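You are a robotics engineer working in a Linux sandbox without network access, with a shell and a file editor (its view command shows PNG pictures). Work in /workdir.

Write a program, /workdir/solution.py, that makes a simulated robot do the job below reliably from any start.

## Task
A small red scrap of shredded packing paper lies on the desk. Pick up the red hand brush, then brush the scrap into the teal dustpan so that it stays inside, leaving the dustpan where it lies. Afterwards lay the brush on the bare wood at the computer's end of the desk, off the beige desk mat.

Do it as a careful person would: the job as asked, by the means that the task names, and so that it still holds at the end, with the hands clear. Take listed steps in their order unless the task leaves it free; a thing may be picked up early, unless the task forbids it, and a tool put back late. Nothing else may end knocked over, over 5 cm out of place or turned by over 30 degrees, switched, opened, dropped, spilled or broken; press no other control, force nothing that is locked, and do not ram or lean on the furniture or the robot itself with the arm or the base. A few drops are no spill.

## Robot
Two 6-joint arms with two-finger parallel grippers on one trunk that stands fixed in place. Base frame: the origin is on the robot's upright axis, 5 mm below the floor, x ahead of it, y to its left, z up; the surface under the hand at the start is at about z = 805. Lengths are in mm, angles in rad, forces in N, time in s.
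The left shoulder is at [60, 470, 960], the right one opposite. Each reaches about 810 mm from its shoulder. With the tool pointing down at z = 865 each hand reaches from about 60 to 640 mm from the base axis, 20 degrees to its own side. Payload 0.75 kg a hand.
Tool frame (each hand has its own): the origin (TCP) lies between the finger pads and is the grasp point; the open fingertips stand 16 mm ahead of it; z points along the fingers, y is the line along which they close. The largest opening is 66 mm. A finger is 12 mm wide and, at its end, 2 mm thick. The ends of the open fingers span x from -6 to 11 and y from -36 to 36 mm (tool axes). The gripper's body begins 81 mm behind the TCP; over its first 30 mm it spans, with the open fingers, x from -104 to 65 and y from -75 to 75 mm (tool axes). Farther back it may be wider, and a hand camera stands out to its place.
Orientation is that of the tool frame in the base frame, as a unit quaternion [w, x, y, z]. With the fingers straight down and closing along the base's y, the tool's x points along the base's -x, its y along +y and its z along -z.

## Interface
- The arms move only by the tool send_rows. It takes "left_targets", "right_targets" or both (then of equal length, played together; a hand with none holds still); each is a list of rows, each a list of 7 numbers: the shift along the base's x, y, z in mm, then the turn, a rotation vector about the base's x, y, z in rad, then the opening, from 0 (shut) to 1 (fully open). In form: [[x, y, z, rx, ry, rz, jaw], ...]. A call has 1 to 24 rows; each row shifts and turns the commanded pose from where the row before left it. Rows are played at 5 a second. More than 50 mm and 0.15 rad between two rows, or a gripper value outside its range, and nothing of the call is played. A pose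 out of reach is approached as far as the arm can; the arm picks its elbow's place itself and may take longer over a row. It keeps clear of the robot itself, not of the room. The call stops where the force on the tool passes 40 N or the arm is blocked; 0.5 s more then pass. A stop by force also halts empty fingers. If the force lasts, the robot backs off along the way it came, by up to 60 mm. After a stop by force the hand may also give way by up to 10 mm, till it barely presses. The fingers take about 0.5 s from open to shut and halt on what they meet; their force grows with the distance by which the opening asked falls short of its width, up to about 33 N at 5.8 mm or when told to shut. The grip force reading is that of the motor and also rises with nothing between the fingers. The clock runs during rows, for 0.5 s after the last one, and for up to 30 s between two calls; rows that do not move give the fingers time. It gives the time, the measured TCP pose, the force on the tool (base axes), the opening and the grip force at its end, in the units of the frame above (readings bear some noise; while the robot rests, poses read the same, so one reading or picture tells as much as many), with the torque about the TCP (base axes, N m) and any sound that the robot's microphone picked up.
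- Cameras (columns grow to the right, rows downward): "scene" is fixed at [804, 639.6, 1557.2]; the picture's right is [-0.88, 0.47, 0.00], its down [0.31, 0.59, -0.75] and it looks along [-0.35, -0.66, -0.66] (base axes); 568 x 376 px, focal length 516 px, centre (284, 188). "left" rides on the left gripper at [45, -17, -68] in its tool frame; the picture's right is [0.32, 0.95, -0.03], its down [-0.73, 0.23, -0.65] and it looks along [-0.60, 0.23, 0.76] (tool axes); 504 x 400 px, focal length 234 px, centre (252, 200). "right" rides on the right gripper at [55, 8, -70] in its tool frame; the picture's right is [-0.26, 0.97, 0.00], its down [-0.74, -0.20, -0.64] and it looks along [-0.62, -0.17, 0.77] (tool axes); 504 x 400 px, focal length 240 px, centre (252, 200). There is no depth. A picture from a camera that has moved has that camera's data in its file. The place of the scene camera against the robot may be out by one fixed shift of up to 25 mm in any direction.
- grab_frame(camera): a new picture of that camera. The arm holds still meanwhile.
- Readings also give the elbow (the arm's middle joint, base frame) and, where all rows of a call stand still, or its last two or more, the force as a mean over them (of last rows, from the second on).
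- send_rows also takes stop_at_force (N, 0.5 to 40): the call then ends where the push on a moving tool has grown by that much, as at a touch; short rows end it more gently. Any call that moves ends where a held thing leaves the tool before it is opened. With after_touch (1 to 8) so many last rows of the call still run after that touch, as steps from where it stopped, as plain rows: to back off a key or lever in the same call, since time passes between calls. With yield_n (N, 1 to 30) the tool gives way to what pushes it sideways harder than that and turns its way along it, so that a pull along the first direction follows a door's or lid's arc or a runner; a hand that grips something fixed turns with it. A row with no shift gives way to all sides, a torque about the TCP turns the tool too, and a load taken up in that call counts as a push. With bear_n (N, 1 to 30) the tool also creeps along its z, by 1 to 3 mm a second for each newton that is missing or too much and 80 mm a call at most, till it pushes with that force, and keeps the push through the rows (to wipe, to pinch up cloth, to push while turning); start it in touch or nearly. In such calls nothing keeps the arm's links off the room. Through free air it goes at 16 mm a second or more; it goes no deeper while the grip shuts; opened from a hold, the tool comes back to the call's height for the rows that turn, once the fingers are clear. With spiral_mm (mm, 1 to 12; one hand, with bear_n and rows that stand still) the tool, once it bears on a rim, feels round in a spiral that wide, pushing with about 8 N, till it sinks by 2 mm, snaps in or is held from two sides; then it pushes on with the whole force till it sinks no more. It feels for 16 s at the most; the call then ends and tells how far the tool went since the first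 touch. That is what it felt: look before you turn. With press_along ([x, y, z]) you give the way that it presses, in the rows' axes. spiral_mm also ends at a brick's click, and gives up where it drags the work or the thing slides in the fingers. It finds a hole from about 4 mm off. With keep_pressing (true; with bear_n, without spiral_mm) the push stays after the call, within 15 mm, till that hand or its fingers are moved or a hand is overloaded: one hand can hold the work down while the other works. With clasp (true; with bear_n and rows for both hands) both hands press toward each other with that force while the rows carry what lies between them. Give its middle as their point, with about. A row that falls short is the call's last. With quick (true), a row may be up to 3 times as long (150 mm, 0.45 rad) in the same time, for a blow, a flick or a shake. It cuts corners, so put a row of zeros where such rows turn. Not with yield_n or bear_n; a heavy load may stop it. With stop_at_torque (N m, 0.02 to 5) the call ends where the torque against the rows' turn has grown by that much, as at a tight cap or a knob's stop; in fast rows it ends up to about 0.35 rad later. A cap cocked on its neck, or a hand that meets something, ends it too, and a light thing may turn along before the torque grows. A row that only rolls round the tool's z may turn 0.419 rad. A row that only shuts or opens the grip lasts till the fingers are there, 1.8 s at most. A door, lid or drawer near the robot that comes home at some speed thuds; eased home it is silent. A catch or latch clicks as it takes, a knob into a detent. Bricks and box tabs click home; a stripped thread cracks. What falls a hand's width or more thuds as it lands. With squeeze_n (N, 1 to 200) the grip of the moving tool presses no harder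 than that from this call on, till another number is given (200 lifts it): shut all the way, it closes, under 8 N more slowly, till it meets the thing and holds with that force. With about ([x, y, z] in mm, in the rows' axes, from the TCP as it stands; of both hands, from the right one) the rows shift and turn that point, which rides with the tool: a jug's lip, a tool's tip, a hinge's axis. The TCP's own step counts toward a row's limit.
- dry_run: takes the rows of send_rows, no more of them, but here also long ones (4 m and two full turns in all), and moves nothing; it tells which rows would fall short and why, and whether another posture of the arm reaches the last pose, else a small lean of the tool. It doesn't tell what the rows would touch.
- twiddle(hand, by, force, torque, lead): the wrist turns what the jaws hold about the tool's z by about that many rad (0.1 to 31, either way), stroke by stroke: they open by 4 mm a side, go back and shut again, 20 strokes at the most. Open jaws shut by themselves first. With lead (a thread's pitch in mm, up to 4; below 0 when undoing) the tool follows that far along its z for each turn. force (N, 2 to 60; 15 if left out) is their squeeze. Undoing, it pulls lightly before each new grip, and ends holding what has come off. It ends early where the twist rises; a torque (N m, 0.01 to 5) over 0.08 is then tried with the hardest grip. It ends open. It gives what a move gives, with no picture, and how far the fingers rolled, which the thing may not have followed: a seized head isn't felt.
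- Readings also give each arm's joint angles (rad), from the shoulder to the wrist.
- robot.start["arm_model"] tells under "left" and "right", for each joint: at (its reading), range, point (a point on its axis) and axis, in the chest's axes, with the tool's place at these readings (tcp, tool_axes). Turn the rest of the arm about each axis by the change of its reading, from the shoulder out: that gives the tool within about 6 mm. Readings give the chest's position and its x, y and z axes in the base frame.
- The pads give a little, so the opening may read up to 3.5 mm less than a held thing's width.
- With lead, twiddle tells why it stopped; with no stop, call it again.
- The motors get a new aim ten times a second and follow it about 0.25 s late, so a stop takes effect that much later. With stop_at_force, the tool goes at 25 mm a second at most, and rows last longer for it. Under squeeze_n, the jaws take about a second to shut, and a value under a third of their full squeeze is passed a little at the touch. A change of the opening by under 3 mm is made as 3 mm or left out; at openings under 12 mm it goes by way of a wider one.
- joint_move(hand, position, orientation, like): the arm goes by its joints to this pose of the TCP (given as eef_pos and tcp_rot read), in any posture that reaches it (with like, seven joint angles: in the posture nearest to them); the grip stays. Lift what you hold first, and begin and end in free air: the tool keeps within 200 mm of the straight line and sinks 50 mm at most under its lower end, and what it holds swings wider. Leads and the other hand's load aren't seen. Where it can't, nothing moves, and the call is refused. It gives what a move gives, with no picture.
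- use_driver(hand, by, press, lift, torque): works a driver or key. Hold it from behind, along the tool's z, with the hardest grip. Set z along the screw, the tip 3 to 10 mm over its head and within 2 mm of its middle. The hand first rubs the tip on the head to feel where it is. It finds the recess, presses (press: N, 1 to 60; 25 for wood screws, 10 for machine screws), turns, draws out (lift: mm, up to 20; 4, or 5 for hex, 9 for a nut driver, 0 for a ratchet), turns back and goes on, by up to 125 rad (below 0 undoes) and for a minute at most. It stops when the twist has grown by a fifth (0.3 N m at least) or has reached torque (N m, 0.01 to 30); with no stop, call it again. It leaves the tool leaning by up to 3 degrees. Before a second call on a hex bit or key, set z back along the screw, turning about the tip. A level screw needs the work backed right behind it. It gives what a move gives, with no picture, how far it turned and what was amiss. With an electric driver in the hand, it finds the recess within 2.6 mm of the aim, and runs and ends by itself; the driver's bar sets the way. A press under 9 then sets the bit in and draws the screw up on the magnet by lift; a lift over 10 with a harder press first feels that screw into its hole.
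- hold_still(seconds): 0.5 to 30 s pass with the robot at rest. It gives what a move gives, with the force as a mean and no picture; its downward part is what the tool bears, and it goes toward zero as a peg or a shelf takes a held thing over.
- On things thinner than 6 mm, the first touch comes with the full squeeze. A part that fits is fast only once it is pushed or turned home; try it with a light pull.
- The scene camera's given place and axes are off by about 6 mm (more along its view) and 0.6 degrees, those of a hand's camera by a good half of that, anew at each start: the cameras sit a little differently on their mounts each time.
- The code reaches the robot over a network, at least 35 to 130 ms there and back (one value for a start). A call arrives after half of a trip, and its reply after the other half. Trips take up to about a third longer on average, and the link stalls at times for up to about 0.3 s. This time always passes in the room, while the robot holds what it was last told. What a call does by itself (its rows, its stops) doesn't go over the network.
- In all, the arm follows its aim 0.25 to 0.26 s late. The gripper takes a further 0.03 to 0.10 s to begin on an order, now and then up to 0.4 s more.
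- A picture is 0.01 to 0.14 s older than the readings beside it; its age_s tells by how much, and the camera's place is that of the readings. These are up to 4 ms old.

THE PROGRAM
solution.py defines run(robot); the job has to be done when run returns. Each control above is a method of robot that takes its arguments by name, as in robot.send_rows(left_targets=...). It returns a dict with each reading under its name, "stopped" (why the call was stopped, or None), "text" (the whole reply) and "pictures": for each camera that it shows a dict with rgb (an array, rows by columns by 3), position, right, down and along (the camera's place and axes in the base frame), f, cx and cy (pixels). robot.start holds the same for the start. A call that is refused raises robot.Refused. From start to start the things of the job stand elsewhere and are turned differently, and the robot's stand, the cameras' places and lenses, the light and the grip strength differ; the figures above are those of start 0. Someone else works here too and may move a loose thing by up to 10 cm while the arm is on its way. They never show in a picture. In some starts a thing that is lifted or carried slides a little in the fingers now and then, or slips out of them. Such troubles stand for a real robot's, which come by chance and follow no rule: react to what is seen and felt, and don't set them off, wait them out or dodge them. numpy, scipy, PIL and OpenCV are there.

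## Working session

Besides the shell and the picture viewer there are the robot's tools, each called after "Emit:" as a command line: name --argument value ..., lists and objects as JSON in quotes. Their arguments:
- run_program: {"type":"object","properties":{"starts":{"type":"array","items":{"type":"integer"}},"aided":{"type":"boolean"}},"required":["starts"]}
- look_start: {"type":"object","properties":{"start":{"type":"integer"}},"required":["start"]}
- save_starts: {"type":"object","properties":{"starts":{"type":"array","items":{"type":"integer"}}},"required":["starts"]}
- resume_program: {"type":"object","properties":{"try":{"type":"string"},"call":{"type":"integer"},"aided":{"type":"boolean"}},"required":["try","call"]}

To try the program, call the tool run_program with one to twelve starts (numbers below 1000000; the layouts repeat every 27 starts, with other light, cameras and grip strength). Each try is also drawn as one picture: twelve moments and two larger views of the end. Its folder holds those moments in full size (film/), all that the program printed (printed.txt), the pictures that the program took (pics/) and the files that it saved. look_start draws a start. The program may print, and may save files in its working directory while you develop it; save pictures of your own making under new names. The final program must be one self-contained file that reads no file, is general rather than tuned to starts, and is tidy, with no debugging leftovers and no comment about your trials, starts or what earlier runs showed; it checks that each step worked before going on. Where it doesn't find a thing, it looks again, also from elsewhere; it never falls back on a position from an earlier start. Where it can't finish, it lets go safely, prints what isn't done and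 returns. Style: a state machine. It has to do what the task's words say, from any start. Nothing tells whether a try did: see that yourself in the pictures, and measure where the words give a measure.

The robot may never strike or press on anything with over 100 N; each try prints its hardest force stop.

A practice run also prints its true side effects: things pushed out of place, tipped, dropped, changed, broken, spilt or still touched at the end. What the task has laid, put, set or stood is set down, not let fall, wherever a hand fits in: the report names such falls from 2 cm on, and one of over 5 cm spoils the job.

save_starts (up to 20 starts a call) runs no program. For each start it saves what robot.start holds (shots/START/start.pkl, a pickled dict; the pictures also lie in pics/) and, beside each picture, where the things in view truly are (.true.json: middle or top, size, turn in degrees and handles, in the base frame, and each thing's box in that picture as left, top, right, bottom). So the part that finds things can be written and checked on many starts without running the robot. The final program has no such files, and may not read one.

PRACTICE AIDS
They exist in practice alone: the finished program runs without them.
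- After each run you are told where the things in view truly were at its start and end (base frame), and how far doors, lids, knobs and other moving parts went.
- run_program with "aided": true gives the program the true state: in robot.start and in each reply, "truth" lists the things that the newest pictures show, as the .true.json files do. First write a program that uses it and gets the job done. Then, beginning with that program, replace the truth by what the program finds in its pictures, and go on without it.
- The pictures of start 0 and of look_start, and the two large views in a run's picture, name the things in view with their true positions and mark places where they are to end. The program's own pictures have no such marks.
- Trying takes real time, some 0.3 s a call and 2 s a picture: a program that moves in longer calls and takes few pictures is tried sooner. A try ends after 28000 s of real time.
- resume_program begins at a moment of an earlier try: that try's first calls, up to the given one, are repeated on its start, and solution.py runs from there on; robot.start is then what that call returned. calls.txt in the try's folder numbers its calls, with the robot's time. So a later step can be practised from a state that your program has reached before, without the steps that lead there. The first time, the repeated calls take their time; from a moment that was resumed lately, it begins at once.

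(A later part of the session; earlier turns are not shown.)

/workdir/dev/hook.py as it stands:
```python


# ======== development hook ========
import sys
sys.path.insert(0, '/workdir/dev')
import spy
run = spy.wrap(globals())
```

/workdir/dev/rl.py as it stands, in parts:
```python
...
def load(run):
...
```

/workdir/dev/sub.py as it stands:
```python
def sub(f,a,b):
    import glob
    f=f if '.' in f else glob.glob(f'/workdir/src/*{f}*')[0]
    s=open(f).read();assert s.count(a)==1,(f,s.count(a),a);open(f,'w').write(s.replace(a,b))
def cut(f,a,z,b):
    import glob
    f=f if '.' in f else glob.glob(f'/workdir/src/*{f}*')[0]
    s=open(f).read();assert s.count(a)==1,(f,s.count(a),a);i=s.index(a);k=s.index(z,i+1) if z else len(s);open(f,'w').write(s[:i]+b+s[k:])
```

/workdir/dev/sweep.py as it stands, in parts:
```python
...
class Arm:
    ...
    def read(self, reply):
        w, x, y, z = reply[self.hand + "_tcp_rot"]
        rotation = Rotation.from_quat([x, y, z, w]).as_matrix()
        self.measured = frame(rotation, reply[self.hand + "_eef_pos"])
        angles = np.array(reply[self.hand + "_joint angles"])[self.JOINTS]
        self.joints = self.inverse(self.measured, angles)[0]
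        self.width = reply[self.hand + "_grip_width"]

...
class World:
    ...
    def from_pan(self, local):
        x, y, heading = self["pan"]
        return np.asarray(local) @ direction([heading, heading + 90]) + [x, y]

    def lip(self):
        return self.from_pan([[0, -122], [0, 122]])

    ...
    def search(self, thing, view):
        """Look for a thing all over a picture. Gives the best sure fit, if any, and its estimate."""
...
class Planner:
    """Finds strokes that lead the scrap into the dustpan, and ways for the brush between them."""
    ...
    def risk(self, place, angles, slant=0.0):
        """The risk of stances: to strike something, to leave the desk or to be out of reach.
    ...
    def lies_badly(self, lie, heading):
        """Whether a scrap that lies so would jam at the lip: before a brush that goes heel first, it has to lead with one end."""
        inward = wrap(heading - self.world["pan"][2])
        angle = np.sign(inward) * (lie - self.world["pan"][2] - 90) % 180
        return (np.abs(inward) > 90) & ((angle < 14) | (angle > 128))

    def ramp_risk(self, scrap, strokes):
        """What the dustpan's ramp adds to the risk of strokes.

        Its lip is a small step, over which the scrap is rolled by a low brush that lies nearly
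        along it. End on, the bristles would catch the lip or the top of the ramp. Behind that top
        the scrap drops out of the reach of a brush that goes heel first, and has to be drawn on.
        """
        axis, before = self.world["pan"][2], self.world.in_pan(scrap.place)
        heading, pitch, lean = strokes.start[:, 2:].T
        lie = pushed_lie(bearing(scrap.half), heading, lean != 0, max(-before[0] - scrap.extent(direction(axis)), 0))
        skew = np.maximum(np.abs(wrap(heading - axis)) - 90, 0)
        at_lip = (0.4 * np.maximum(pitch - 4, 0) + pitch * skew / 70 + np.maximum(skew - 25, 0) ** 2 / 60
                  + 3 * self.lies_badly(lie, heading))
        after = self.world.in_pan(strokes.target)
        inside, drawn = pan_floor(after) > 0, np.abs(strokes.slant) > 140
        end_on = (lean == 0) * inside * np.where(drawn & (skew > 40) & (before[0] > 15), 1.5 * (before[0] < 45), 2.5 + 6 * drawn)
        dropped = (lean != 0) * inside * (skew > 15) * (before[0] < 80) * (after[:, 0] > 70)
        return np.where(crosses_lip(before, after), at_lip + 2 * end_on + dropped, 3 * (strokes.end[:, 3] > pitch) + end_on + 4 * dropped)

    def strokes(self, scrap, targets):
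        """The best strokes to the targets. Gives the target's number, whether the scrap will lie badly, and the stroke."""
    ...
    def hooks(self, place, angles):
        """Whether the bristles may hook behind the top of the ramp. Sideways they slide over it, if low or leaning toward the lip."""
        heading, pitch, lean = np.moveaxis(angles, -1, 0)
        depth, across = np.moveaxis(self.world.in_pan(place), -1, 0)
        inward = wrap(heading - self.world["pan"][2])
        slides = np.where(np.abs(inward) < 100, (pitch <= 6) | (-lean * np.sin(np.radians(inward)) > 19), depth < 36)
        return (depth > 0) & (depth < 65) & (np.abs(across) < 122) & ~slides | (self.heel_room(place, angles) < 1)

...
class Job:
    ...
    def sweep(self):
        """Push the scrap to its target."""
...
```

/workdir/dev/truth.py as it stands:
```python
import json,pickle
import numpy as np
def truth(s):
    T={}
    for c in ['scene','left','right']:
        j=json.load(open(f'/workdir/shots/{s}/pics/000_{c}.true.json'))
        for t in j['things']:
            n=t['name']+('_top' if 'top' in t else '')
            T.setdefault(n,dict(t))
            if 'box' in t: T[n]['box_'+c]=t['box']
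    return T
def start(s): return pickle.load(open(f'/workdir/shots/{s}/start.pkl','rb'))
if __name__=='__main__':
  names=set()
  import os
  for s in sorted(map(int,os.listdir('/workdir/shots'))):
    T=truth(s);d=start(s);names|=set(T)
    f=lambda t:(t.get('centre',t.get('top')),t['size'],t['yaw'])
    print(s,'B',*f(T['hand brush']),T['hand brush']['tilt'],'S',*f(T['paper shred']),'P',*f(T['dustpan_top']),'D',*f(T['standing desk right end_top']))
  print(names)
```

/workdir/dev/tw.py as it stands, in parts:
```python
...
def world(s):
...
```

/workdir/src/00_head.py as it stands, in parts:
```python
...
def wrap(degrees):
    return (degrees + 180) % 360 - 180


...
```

View /workdir/dev/m2.png

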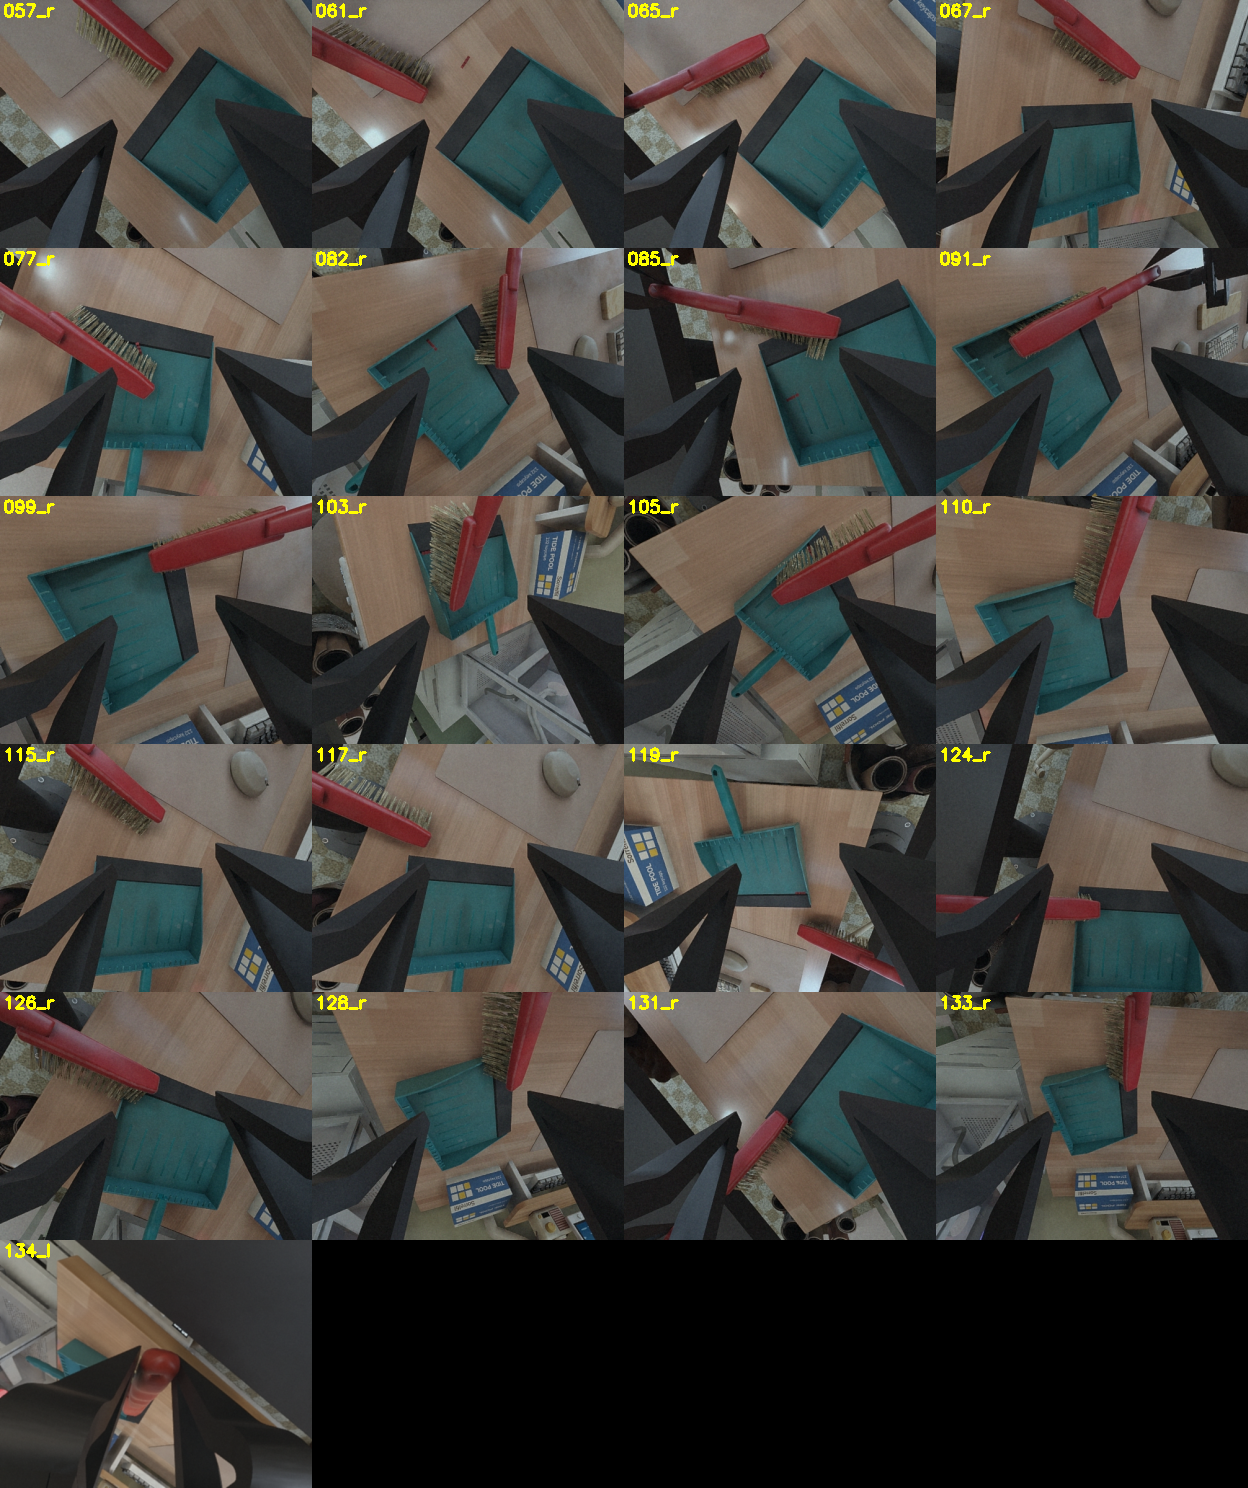

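```bash
cd /workdir/runs; for d in 05[3-9]_* 06*_* 07[0-6]*; do s=${d##*start}; l=$((s%27)); if [ $l = 11 -o $l = 12 -o $l = 22 ]; then echo "== $d L$l"; sh ../dev/log.sh $d 12 2>/dev/null | tail -n +2| cut -c1-150 | tail -4; fi; done; cat ../dev/log.sh; cat ../dev/e10.py
```

```text
== 053_start336 L12
 plan 3.8 phi88/88 h-75 p4-4 r0 ->[-75 66] +1 -> S[-68 91] T[-67 91 a86 t0]  
 plan 1.9 phi-88/-88 h-11 p4-4 r0 ->[115 24] +0 -> S[27 41] T[27 42 a175 t10] dpan[-4 -18 -3]  
 plan 2.2 phi-77/-77 h-26 p4-4 r1 ->[115 8] +0 -> S[131 7] T[132 8 a0 t0] dpan[-4 -18 -3]  LAY_DOWN @77 t156 

== 053_start346 L22
 plan 6.8 phi180/180 h-84 p22-22 r1 ->[-48 -146] +2 -> S[-48 -150] T[-46 -145 a84 t0]  
 plan 4.0 phi88/88 h-76 p4-4 r0 ->[-48 66] +1 -> S[-45 79] T[-43 80 a91 t0]  
 plan 2.2 phi-88/-88 h-22 p4-4 r0 ->[115 -24] +0 -> S[124 -24] T[125 -23 a96 t0]  LAY_DOWN @65 t123 -> S[124 -25] T[125 -23 a96 t0]  

== 055_start389 L11
 plan 7.2 phi180/180 h-84 p22-22 r2 ->[-75 -160] +2 -> S[-79 -162] T[-79 -159 a119 t0]  
 plan 4.0 phi88/88 h-84 p4-4 r0 ->[-75 66] +1 -> S[-75 65] T[-74 65 a177 t0]  
 plan 2.3 phi-88/-88 h-24 p4-4 r0 ->[98 -24] +0 -> S[-8 39] T[-7 39 a65 t0]  REGRIP @62 t119 TAKE_HANDLE @68 t132 -> S[-8 39] T[-7 39 a65 t0]  

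== 061_start443 L11
 plan 7.7 phi180/180 h-84 p22-22 r1 ->[-48 -160] +2 -> S[-46 -164] T[-47 -159 a121 t0]  
 plan 4.7 phi88/88 h-76 p10-10 r1 ->[-75 66] +1 -> S[-82 57] T[-81 57 a25 t0]  
 plan 2.7 phi-88/-88 h-23 p4-4 r0 ->[84 -24] +0 -> S[93 -25] T[94 -25 a84 t0] dpan[2 3 0]  LAY_DOWN @69 t143 -> S[94 -28] T[94 -25 a84 t0] dpan[2 3 0]

grep -E '^   (->|TROUBLE|STOP| plan)|^UNCOVER|^PEEK|^LAY|^REGRIP|^TAKE' /workdir/runs/$1/spy.txt | sed 's/berr.*//; s/ dpan\[0 0 0\]//; s/^ *//; s/ TRUE S/T/; s/ [0-9.]*s |//' | head -${2:-40} | tr '\n' ' ' | sed 's/plan/\n plan/g' | cut -c1-210; echo
from tw import *
import time
ims=[];ss=list(map(int,sys.argv[1:])) or list(range(27))
for s in ss:
    w,S=world(s);p=Planner(w)
    t=time.time();c,ch=p.route(S);im=sketch(w)
    print(s,'%.1f %.1fs'%(c,time.time()-t),w.in_pan(S.place).round(),*['| %sphi%d/%d h%d p%d-%d r%.1f >%d,%d a%d'%('C '*bool(k.lead_in),k.slant,round(k.slant+k.start[2]-k.end[2]),k.start[2],k.start[3],k.end[3],k.risk,*w.in_pan(k.target).round(),(k.lie-w['pan'][2])%180) for k in ch])
    for k in ch: stance(im,k.start,(0,180,0));stance(im,k.end,(0,0,255));cv2.arrowedLine(im,F(k.scrap),F(k.target),(255,0,0),2)
    ims.append(im)
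mont(ims,'/workdir/dev/m.png',min(7,len(ss)),.35 if len(ss)>8 else .6,ss)
```

```bash
cd /workdir/dev; python e10.py 11 12 22 2>&1 | cut -c1-400; grep -n "def pan_room" -A16 ../src/*.py | cut -d- -f3-; grep -n "def pan_floor" -A8 ../src/*.py | cut -d- -f3-
```

```text
11 7.9 17.1s [ 158. -154.] | phi180/180 h-83 p22-22 r1.6 >-48,-160 a91 | phi88/88 h-76 p10-10 r0.7 >-75,66 a91 | phi-88/-88 h-21 p4-4 r0.1 >84,-8 a63
12 6.2 18.9s [  38. -186.] | phi88/88 h-4 p10-10 r0.5 >-48,-160 a75 | phi88/88 h-78 p10-10 r0.7 >-48,66 a75 | phi-88/-88 h-18 p4-4 r0.1 >98,-8 a61
22 7.5 11.6s [ 107. -160.] | phi180/180 h-83 p22-22 r1.4 >-48,-146 a84 | phi88/88 h-76 p6-6 r0.4 >-48,45 a84 | phi-88/-88 h-17 p4-4 r0.1 >84,-24 a60
../src/30_world.py:13:def pan_room(local, height):
    """How far points are from the dustpan's walls and handle, or how deep in them. Height above them counts double."""
    depth, across, height = (np.asarray(part, np.float32) for part in (local[..., 0], np.abs(local[..., 1]), height))
    room = np.inf
    for first, last, inner, outer, top in ((0, 215, 119, 123, np.clip(0.29 * depth + 1, 2, 48)),
                                           (196, 215, 0, 123, 48), (206, 342, 0, 12, 62)):
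        beside = np.sqrt((depth - np.clip(depth, first, last)) ** 2 + (across - np.clip(across, inner, outer)) ** 2)
        room = np.minimum(room, np.where((beside < 5) & (height < top), height - top, np.maximum(beside, 2 * (height - top))))
    return room


@dataclass
class Edge:
    """A straight border of the bare wood."""

    inward: np.ndarray
    offset: float
../src/30_world.py:3:def pan_floor(local):
    """The height of the dustpan's ramp and floor at points of its own frame."""
    depth, across = local[..., 0], local[..., 1]
    return np.where(depth < 45, depth * 0.17, 5.0) * ((depth > 0) & (depth < 215) & (np.abs(across) < 122))


def crosses_lip(before, after):
    return (before[..., 0] < 4) & (after[..., 0] > 4) & (np.abs(after[..., 1]) < 122)
```

```bash
cd /workdir/dev; cat > e75.py <<'EOF'
import glob,re,pickle,numpy as np
rows=[]
for d in sorted(glob.glob('/workdir/runs/0[4-7]*/spy.txt')):
    run=d.split('/')[-2];L=int(run[9:])%27
    if L in (2,3,13,16,19,23,24,25): continue
    t=open(d).read().split('\n');prev=None;plan=None
    import json
    f=glob.glob(f'/workdir/shots/{L}/pics/*scene*.true.json')+glob.glob(f'/workdir/shots/{L}/*scene*.true.json')
    J=json.load(open(f[0]));J=J['things'] if isinstance(J,dict) else J
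    ax=[x for x in J if x['name']=='dustpan'][0];ax=(ax.get('yaw',ax.get('turn'))+360)%360-180
    for l in t:
        m=re.search(r'plan .*?phi(-?\d+)/(-?\d+) h(-?\d+) p(\d+)-(\d+) r\S+ ->\[(-?\d+) (-?\d+)\]',l)
        if m: plan=list(map(int,m.groups()));done=False
        if l.startswith(('SWEEP','PUSH')): done=True
        m=re.search(r'TRUE S\[(-?\d+) (-?\d+) a(\d+)',l)
        if m:
            cur=list(map(int,m.groups()))
            if plan and done and plan[5]>60 and abs(plan[6])<110 and prev and prev[0]<60:
                h=plan[2]+(plan[0]-plan[1])*0.6
                rows.append((round(90-abs((h-ax+180)%360-180)),run,L,plan[:2],plan[3:5],prev,plan[5:],cur))
            plan=None;prev=cur
for r in sorted(rows): print(r[0],r[1][:3]+'.'+r[1][9:],*[str(x).replace(' ','') for x in r[2:]],'OK' if r[-1][0]>70 else 'xx')
EOF
python e75.py
```

```text
-3 061.436 4 [88,88] [4,4] [-14,-12,4] [115,-24] [120,-27,0] OK
-3 061.439 7 [88,88] [4,4] [-69,-10,6] [115,-24] [105,-24,0] OK
-2 053.330 6 [88,88] [4,4] [-72,-8,2] [115,-24] [102,-21,177] OK
-2 055.382 4 [88,88] [4,4] [-18,-15,4] [115,-24] [115,-26,176] OK
3 055.378 0 [88,88] [4,4] [-82,-26,177] [115,-24] [124,-25,1] OK
3 055.398 20 [88,88] [4,4] [-16,-25,16] [115,-24] [114,-23,18] OK
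4 055.393 15 [88,88] [4,4] [-40,-28,154] [115,-24] [117,-31,99] OK
5 053.329 5 [88,88] [4,4] [-25,-30,19] [115,-24] [121,-17,62] OK
10 053.325 1 [88,88] [4,4] [-47,-43,12] [115,-24] [129,-24,11] OK
10 061.433 1 [88,88] [4,4] [-48,-43,12] [115,-24] [118,-24,14] OK
11 055.396 18 [88,88] [2,9] [-28,8,34] [84,24] [113,24,165] OK
11 055.404 26 [77,77] [4,4] [-28,-17,62] [115,-24] [125,-18,101] OK
14 053.334 10 [77,77] [4,4] [-27,-25,13] [115,-24] [138,-15,19] OK
14 060.378 0 [88,88] [4,4] [-73,-63,2] [115,-24] [120,-33,119] OK
17 055.395 17 [112,88] [4,4] [0,-18,87] [84,24] [85,32,30] OK
19 055.395 17 [88,88] [4,4] [-73,-41,98] [84,8] [0,-18,87] xx
21 053.336 12 [-88,-88] [4,4] [-67,91,86] [115,24] [27,42,175] xx
22 055.389 11 [-112,-88] [4,4] [-7,39,65] [98,-24] [101,-6,55] OK
25 055.399 21 [88,88] [4,4] [-35,-47,25] [98,8] [113,14,42] OK
28 061.443 11 [-88,-88] [4,4] [-81,57,25] [84,-24] [94,-25,84] OK
29 055.389 11 [-88,-88] [4,4] [-74,65,177] [98,-24] [-7,39,65] xx
31 053.332 8 [88,88] [4,4] [38,14,102] [95,45] [97,47,125] OK
31 055.392 14 [88,88] [4,4] [-74,-110,7] [115,-8] [56,-41,127] xx
34 053.346 22 [-88,-88] [4,4] [-43,80,91] [115,-24] [125,-23,96] OK
36 053.336 12 [-77,-77] [4,4] [27,42,175] [115,8] [132,8,0] OK
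57 055.392 14 [88,88] [4,4] [56,-41,127] [115,45] [120,67,45] OK
66 053.333 9 [0,0] [12,12] [50,21,89] [115,-8] [118,0,77] OK
76 053.331 7 [0,0] [12,12] [39,63,82] [115,45] [114,51,78] OK
79 053.331 7 [0,0] [12,12] [39,61,82] [115,45] [39,63,82] xx
```

```bash
cd /workdir/dev; cat > ed.py <<'EOF'
from sub import *
sub('plan','''        skew = np.maximum(np.abs(wrap(heading - axis)) - 90, 0)
        at_lip = (0.4 * np.maximum(pitch - 4, 0) + pitch * skew / 70 + np.maximum(skew - 25, 0) ** 2 / 60
                  + 3 * self.lies_badly(lie, heading))''','''        skew, tip_first = (np.maximum(side * (np.abs(wrap(heading - axis)) - 90), 0) for side in (1, -1))
        at_lip = (0.4 * np.maximum(pitch - 4, 0) + pitch * skew / 70 + np.maximum(skew - 25, 0) ** 2 / 60
                  + np.interp(tip_first, [10, 26], [0, 4]) + 3 * self.lies_badly(lie, heading))''')
sub('plan','''        """Whether the bristles may hook behind the top of the ramp. Sideways they slide over it, if low or leaning toward the lip."""''',
'''        """Whether the bristles may hook behind the top of the ramp.

        Sideways they slide over it if the brush is low and upright, or leans toward the lip.
        """''')
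sub('plan','''        slides = np.where(np.abs(inward) < 100, (pitch <= 6) | (-lean * np.sin(np.radians(inward)) > 19), depth < 36)''',
'''        toward_lip = -lean * np.sin(np.radians(inward))
        slides = np.where(np.abs(inward) < 100, (pitch <= 6) & ((toward_lip > -8) | (depth < 36)) | (toward_lip > 19), depth < 36)''')
EOF
python ed.py; cat tw.py | head -40; (python e10.py 11 12 22 > a.txt 2>&1 &  python e10.py 14 17 21 8 9 > b.txt 2>&1; wait); cut -c1-300 a.txt b.txt
```

```text
"worlds from truth, and plan drawings"
from rl import *
from truth import truth,start
def world(s):
    T=truth(s);r=Rb();r.start=start(s);arms={h:Arm(r,h) for h in('left','right')};w=World(arms)
    D=T['standing desk right end_top'];a=D['yaw']+90;o=np.array(D['top'][:2]);ex,ey=direction([a,a+90])
    w.reset('desk',D['top'][2]);P=true_pan(T);w.reset('pan',[*P[:2,3],bearing(P[:,0])]);B=true_brush(T);w.reset('brush',[*B[:2,3],bearing(B[:,0]),2])
    w.front=Edge(ex,o@ex-262);w.mat=Edge(-ey,-o@ey-220);w.back=Edge(-ex,-o@ex-245);w.end=Edge(ey,o@ey-215)
    w.box=Edge(-ex,-o@ex-254);w.flank=Edge(-ey,-o@ey+88)
    if 'keycap box' in T:
        b=T['keycap box'];c=np.array(b['centre'][:2]);e=direction([b['yaw'],b['yaw']-90]);w.box=Edge(e[1],c@e[1]+82);w.flank=Edge(e[0],c@e[0]+100)
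    w.reset('grip',[-253,0,64]);S=T['paper shred']
    return w,Scrap(np.array(S['centre'][:2]),12*direction(S['yaw']))
F=lambda p:(int(400-p[1]),int(850-p[0]))
def sketch(w):
    im=np.full((750,800,3),255,np.uint8)
    for e in(w.front,w.mat,w.box,w.end):
        c=e.inward*e.offset;t=e.inward[::-1]*[1,-1]*2000;cv2.line(im,F(c-t),F(c+t),(0,0,0),1)
    for l in([[0,122],[205,122],[205,-122],[0,-122]],[[205,12],[342,12],[342,-12],[205,-12]]): cv2.polylines(im,[np.array([F(p) for p in w.from_pan(l)])],False,(0,150,150),3)
    cv2.polylines(im,[np.array([F(p) for p in w.from_pan([[0,122],[0,-122]])])],False,(0,150,150),1)
    return im
def stance(im,c,col): cv2.line(im,F(c[:2]),F(c[:2]-150*direction(c[2])),col,2);cv2.line(im,F(c[:2]),F(c[:2]-253*direction(c[2])),col,1)
11 7.9 15.2s [ 158. -154.] | phi180/180 h-83 p22-22 r1.6 >-48,-160 a91 | phi88/88 h-76 p10-10 r0.7 >-75,66 a91 | phi-88/-88 h-21 p4-4 r0.1 >84,-8 a63
12 6.2 17.7s [  38. -186.] | phi88/88 h-4 p10-10 r0.5 >-48,-160 a75 | phi88/88 h-78 p10-10 r0.7 >-48,66 a75 | phi-88/-88 h-18 p4-4 r0.1 >98,-8 a61
22 7.5 14.9s [ 107. -160.] | phi180/180 h-83 p22-22 r1.4 >-48,-146 a84 | phi88/88 h-76 p6-6 r0.4 >-48,45 a84 | phi-88/-88 h-17 p4-4 r0.1 >84,-24 a60
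14 2.0 1.1s [ -74. -110.] | phi88/88 h-79 p4-4 r0.2 >115,-8 a6
17 4.1 13.3s [-66.  83.] | phi-88/-88 h-20 p6-6 r0.3 >-75,-45 a98 | phi88/88 h-83 p4-4 r0.1 >84,8 a110
21 4.3 10.4s [-98.  99.] | phi0/0 h-81 p12-12 r0.6 >-48,-45 a19 | phi88/88 h-79 p4-4 r0.3 >98,8 a19
8 3.0 0.8s [-55.  -9.] | phi88/88 h-81 p4-4 r0.7 >84,24 a35
9 3.4 10.9s [-68.  20.] | phi0/0 h-94 p12-12 r0.4 >-75,-8 a166 | phi88/88 h-83 p4-4 r0.4 >115,-24 a166
```

```bash
cd /workdir/dev; cat build.py; python build.py dev; (python e10.py 11 12 22 > a.txt 2>&1 &  python e10.py 14 17 21 8 > b.txt 2>&1; wait); cut -c1-300 a.txt b.txt
```

```text
import glob,sys,shutil
src=''.join(open(f).read() for f in sorted(glob.glob('/workdir/src/*.py')))
open('/workdir/dev/sweep.py','w').write(src)
if 'final' in sys.argv: open('/workdir/solution.py','w').write(src)
elif 'dev' in sys.argv: open('/workdir/solution.py','w').write(src+open('/workdir/dev/hook.py').read())
11 8.1 20.5s [ 158. -154.] | phi180/180 h-83 p22-22 r1.6 >-48,-160 a91 | phi88/88 h-83 p10-10 r0.8 >-48,66 a91 | phi-112/-88 h0 p4-4 r0.5 >98,-8 a85
12 6.6 19.4s [  38. -186.] | phi88/88 h-4 p10-10 r0.5 >-48,-160 a75 | phi88/88 h-78 p10-10 r0.7 >-48,66 a75 | phi-112/-88 h5 p4-4 r0.5 >98,-8 a85
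22 7.9 15.4s [ 107. -160.] | phi180/180 h-83 p22-22 r1.4 >-48,-146 a84 | phi88/88 h-76 p6-6 r0.4 >-48,45 a84 | phi-112/-88 h6 p4-4 r0.5 >84,-24 a84
14 2.4 1.2s [ -74. -110.] | phi112/88 h-103 p4-4 r0.6 >115,-8 a6
17 4.4 17.3s [-66.  83.] | phi-88/-88 h-19 p6-6 r0.4 >-75,-66 a98 | phi112/88 h-102 p4-4 r0.5 >98,8 a91
21 4.3 10.8s [-98.  99.] | phi0/0 h-76 p12-12 r0.6 >-32,-45 a24 | phi88/88 h-90 p4-4 r0.7 >115,-24 a24
8 3.6 6.5s [-55.  -9.] | phi88/88 h-88 p4-9 r1.4 >84,8 a35
```

```bash
cd /workdir/dev; cat > ed.py <<'EOF'
from sub import *
sub('plan','''        skew, tip_first = (np.maximum(side * (np.abs(wrap(heading - axis)) - 90), 0) for side in (1, -1))
''','''        skew = np.maximum(np.abs(wrap(heading - axis)) - 90, 0)
        tip_first = 90 - np.abs(wrap(0.4 * heading + 0.6 * strokes.end[:, 2] - axis))
''')
sub('plan','[10, 26], [0, 4]','[8, 28], [0, 4]')
EOF
python ed.py; python build.py dev; (python e10.py 11 12 22 > a.txt 2>&1 &  python e10.py 14 17 21 8 > b.txt 2>&1; wait); cut -c1-300 a.txt b.txt; grep -n "def rooms" -A16 ../src/10_arm.py;  grep -n "def learn" -A48 ../src/30_world.py
```

```text
11 9.7 26.3s [ 158. -154.] | phi180/180 h-83 p22-22 r1.6 >-48,-160 a91 | phi88/88 h-74 p4-4 r0.2 >-75,24 a91 | phi-77/-77 h-8 p4-4 r2.5 >84,24 a76
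12 7.6 28.4s [  38. -186.] | phi88/88 h-17 p10-10 r0.6 >-32,-146 a62 | phi0/0 h9 p12-12 r0.8 >-32,45 a0 | phi-112/-88 h14 p4-4 r1.4 >84,8 a0
22 10.0 24.2s [ 107. -160.] | phi180/180 h-83 p22-22 r1.4 >-48,-146 a84 | phi88/88 h-68 p4-4 r0.3 >-75,66 a84 | phi-112/-88 h9 p4-4 r2.4 >84,-8 a87
14 4.1 14.4s [ -74. -110.] | phi112/88 h-113 p4-4 r1.9 >115,-45 a6
17 5.0 23.1s [-66.  83.] | phi-88/-88 h-20 p6-6 r0.3 >-75,-45 a98 | phi88/88 h-94 p4-4 r1.0 >84,-24 a99
21 4.7 15.1s [-98.  99.] | phi0/0 h-76 p12-12 r0.6 >-32,-45 a24 | phi88/88 h-90 p4-4 r1.1 >115,-24 a24
8 3.7 9.4s [-55.  -9.] | phi88/88 h-88 p4-9 r1.6 >84,8 a35
73:    def rooms(self, tcp, along):
74-        """How far tools with these places and z axes are from a stretched arm, a folded arm and a straight wrist."""
75-        wrist = tcp - self.WRIST * along - self.shoulder
76-        stretch, level = length(wrist), length(wrist[..., :2])
77-        forearm = np.arctan2(wrist[..., 2], level) - np.arccos(np.minimum(stretch / self.SPAN, 1))
78-        straight = (wrist[..., :2] * along[..., :2]).sum(-1) / level * np.cos(forearm) + along[..., 2] * np.sin(forearm)
79-        return self.REACH - stretch, (level - 170) / 2, np.degrees(np.arccos(np.clip(straight, -1, 1))) - 14
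80-
81-    def within_reach(self, pose):
82-        """A pose, drawn toward the shoulder if it would overstretch the arm."""
83-        wrist = apply(pose, [0, 0, -self.WRIST]) - self.shoulder
84-        return frame(pose[:3, :3], pose[:3, 3] + wrist * min((self.REACH + 7) / length(wrist) - 1, 0))
85-
86-    def send(self, rows):
87-        for first in range(0, len(rows), 24):
88-            batch = [[*map(float, row), self.jaw] for row in rows[first:first + 24]]
89-            reply = self.robot.send_rows(**{self.hand + "_targets": batch})
260:    def learn(self, view):
261-        """Take in a picture, and note in it what it shows."""
262-        self.reset("shake", 0)
263-        for hand in self.arms:
264-            self.loosen(hand, [0.0005] * 6)
265-        if self.held:
266-            self.rest_brush(view.joints["left"])
267-            self.loosen("grip", [0.7, 0.1, 0.4])
268-        for thing in ("brush", "pan"):
269-            if thing == "pan" and "brush" in self.known:
270-                view.hide(SHAPES["brush"] + TUFTS, self.relative("brush", view), ("teal", "dark"))
271-            fit, after = self.measure(thing, view) if thing in self.known else (None, None)
272-            good = fit is not None and fit.good
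273-            if not (good and fit.agreement > 0.9 and fit.surprise < 4.5):
274-                rival, elsewhere = self.regain_grip(view) if thing == "brush" and self.held else self.search(thing, view)
275-                if rival and (not good or rival.hits > 1.1 * fit.hits or rival.surprise < fit.surprise - 3):
276-                    good, after = True, elsewhere
277-            if good:
278-                self.state, self.covariance = after
279-                view.things.add(thing)
280-        self.known |= view.things
281-        if self.box:
282-            view.specks = self.specks(view)
283-
284-    def wood_seen(self, view, places):
285-        """How much like bare wood places of the desk look in a picture, and which of them it shows."""
286-        back = np.linalg.inv(self.camera(view))
287-        hidden = np.any([*view.masks.values(), view.silhouette(SHAPES["pan"], self.relative("pan", view)),
288-                         view.silhouette(TUFTS, self.relative("brush", view))], 0)
289-        hidden = ndimage.binary_opening(hidden, np.ones((4, 4)))
290-
291-        def at(image, points):
292-            spots = apply(back, np.concatenate([points, np.full(points.shape[:-1] + (1,), self.desk)], -1))
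293-            return view.sample(image, view.project(spots)) * (spots[..., 2] > 50)
294-
295-        ring = self.from_pan(direction(np.arange(0, 360, 2.0)) * [[[150]], [[170]], [[190]]] + [105, 0])
296-        warmth, hue = view.red + view.yellow, view.red - view.yellow
297-        usable = (at(~hidden, ring) > 0.99) & (at(warmth, ring) > 0.2)
298-        if usable.sum() < 20:
299-            return np.zeros((3, *places.shape[:-1]))
300-        wood = np.clip((warmth / np.median(at(warmth, ring)[usable]) - 0.55) / 0.25, 0, 1)
301-        wood *= np.clip(2 - np.abs(hue - np.median(at(hue, ring)[usable])) / 0.07, 0, 1)
302-        return at(wood * ~hidden, places), at(~hidden, places), at(view.masks["dark"], places)
303-
304-    def wood_map(self, views, middle, radius, dark_weight):
305-        """Dark patches may be a finger or may lie beyond the wood, so they have a weight of their own."""
306-        ticks = np.arange(-radius, radius + 1, 2.0)
307-        wood, shown, dark = np.sum([self.wood_seen(view, middle + np.stack(np.meshgrid(ticks, ticks), -1)) for view in views], 0)
308-        shown += dark_weight * dark
```

```bash
cd /workdir/dev; cat > e76.py <<'EOF'
from tw import *
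import sweep
for s in (11,12,22,14):
    w,S=world(s);p=Planner(w);sg=1 if s==14 else -1
    for v in (45,75):
      for off in (0,10,20):
        out=[]
        for u in (-80,-40,0,45,85):
            st=np.r_[w.from_pan([u,-sg*v]),w['pan'][2]-sg*(90-off),4,-sg*22]
            log=[];hz=sweep.hazard
            def h(r): x=hz(r);log.append(x);return x
            sweep.hazard=h;r=p.risk(st[:2],st[2:],np.array(88.));sweep.hazard=hz
            k=sum(log[7:]).argmin();c=[float(x) for x in log[:7]]+[float(np.broadcast_to(x,(9,))[k]) for x in log[7:]]
            out.append('%.1f%s'%(r,'pan box lip front end plate mat reach fold wrist under mouse plate2 back'.split()[np.argmax(c)] if r>.4 else ''))
        print(s,v,off,out)
EOF
python e76.py; grep -n "def plate_room" -A8 ../src/30_world.py
```

```text
11 45 0 ['0.1', '1.8under', '19.1reach', '73.4reach', '113.0reach']
11 45 10 ['0.0', '0.0', '1.6reach', '2.4under', '36.9reach']
11 45 20 ['0.0', '0.0', '0.0', '0.1', '1.6under']
11 75 0 ['0.1', '0.3', '28.4reach', '74.5reach', '114.3reach']
11 75 10 ['0.0', '0.0', '0.1', '0.6under', '37.8reach']
11 75 20 ['0.0', '0.0', '0.0', '0.1', '0.2']
12 45 0 ['0.0', '0.5under', '29.8reach', '74.9reach', '115.1reach']
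12 45 10 ['0.0', '0.0', '0.1', '0.6under', '38.6reach']
12 45 20 ['0.0', '0.0', '0.0', '0.1', '0.2']
12 75 0 ['0.1', '0.3', '31.4reach', '75.6reach', '115.5reach']
12 75 10 ['0.0', '0.0', '0.1', '0.6under', '38.9reach']
12 75 20 ['0.0', '0.0', '0.0', '0.1', '0.2']
22 45 0 ['0.2', '45.3reach', '85.0reach', '123.1reach', '163.3reach']
22 45 10 ['0.0', '0.0', '6.7reach', '57.2reach', '98.3reach']
22 45 20 ['0.0', '0.0', '0.0', '0.1', '24.1reach']
22 75 0 ['0.3', '29.2under', '58.9reach', '100.6reach', '134.1reach']
22 75 10 ['0.0', '0.0', '7.0reach', '22.8under', '60.4reach']
22 75 20 ['0.0', '0.0', '0.0', '0.2', '19.1reach']
14 45 0 ['0.1', '1.2under', '47.9reach', '92.0reach', '172.7reach']
14 45 10 ['0.0', '0.0', '0.2', '1.3reach', '56.0reach']
14 45 20 ['0.0', '0.0', '0.0', '0.1', '0.3']
14 75 0 ['0.1', '1.2under', '48.5reach', '92.7reach', '160.8reach']
14 75 10 ['0.0', '0.0', '0.2', '1.5reach', '56.1reach']
14 75 20 ['0.0', '0.0', '0.0', '0.1', '0.3']
156:    def plate_room(self, points):
157-        """How far points, given with their heights over the desk, are from the plate that carries the arms."""
158-        return np.maximum(points[..., 0] - 180, points[..., 2] + self.desk - 836)
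159-
160-    def held_brush(self, joints):
161-        """The pose of the brush that hinges in the left hand with its tip on the desk."""
162-        tool = self.tool("left", joints)
163-        axes, lever = tool[:3, :3] @ DOWN, self["grip"]
164-        up = axes[2]
```

```bash
cd /workdir/dev; cat > e77.py <<'EOF'
import glob,re,numpy as np
n=0
for d in sorted(glob.glob('/workdir/runs/*/spy.txt')):
    t=open(d).read().split('\n');last=np.zeros(3);st=[];n+=1;out=[];S=None;swept=False
    for l in t:
        if l[:1].isupper(): st.append(l.split()[0]);swept|=l.startswith(('APPROACH','SWEEP'))
        m=re.search(r'TRUE S\[(-?\d+) (-?\d+).*dpan\[(-?\d+) (-?\d+) (-?\d+)\]',l)
        if m:
            v=np.array(list(map(int,m.groups())));c=v[2:]
            if not swept and S is not None and np.hypot(*(v[:2]-S))>15: out.append(('scrap',list(v[:2]-S)))
            if np.hypot(*(c-last)[:2])>22 and (not swept or d.split('/')[-2]>'062'): out.append((' '.join(map(str,(c-last).astype(int))),' '.join(st[-5:])))
            last=c;st=[];S=v[:2]
    if out: print(d.split('/')[-2],out)
print(n)
EOF
python e77.py | cut -c1-200; grep -n "def pose\|def from_pan\|def lip\|def loosen" -A5 ../src/30_world.py | head -50
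```

```text
069_start543 [('31 -4 -6', 'APPROACH AIM PUSH_IN WITHDRAW FIND_SCRAP')]
069_start553 [('-17 -15 0', 'APPROACH AIM PUSH_IN WITHDRAW FIND_SCRAP')]
069_start563 [('-16 -18 2', 'APPROACH')]
069_start565 [('24 0 -5', 'APPROACH AIM PUSH_IN WITHDRAW FIND_SCRAP')]
070_start597 [('-13 -18 0', 'APPROACH AIM PUSH_IN WITHDRAW FIND_SCRAP'), ('-19 -22 0', 'APPROACH AIM FIND_SCRAP')]
070_start607 [('-22 -20 0', 'APPROACH AIM PUSH_IN WITHDRAW FIND_SCRAP')]
160
109:    def loosen(self, name, spread):
110-        self.covariance[self.index[name], self.index[name]] += np.diag(np.square(spread))
111-
112-    @property
113-    def desk(self):
114-        return self["desk"][0]
--
128:    def from_pan(self, local):
129-        x, y, heading = self["pan"]
130-        return np.asarray(local) @ direction([heading, heading + 90]) + [x, y]
131-
132:    def lip(self):
133-        return self.from_pan([[0, -122], [0, 122]])
134-
135-    def wood_room(self, points):
136-        return np.min([edge.room(points) for edge in (self.front, self.mat, self.back, self.end)], 0)
137-
--
180:    def pose(self, thing, view=None):
181-        if thing == "brush" and self.held:
182-            return self.held_brush(view.joints["left"] if view else self.arms["left"].joints)
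183-        x, y, heading, *height = self[thing]
184-        return frame(attitude(heading), [x, y, self.desk + sum(height)])
185-
```

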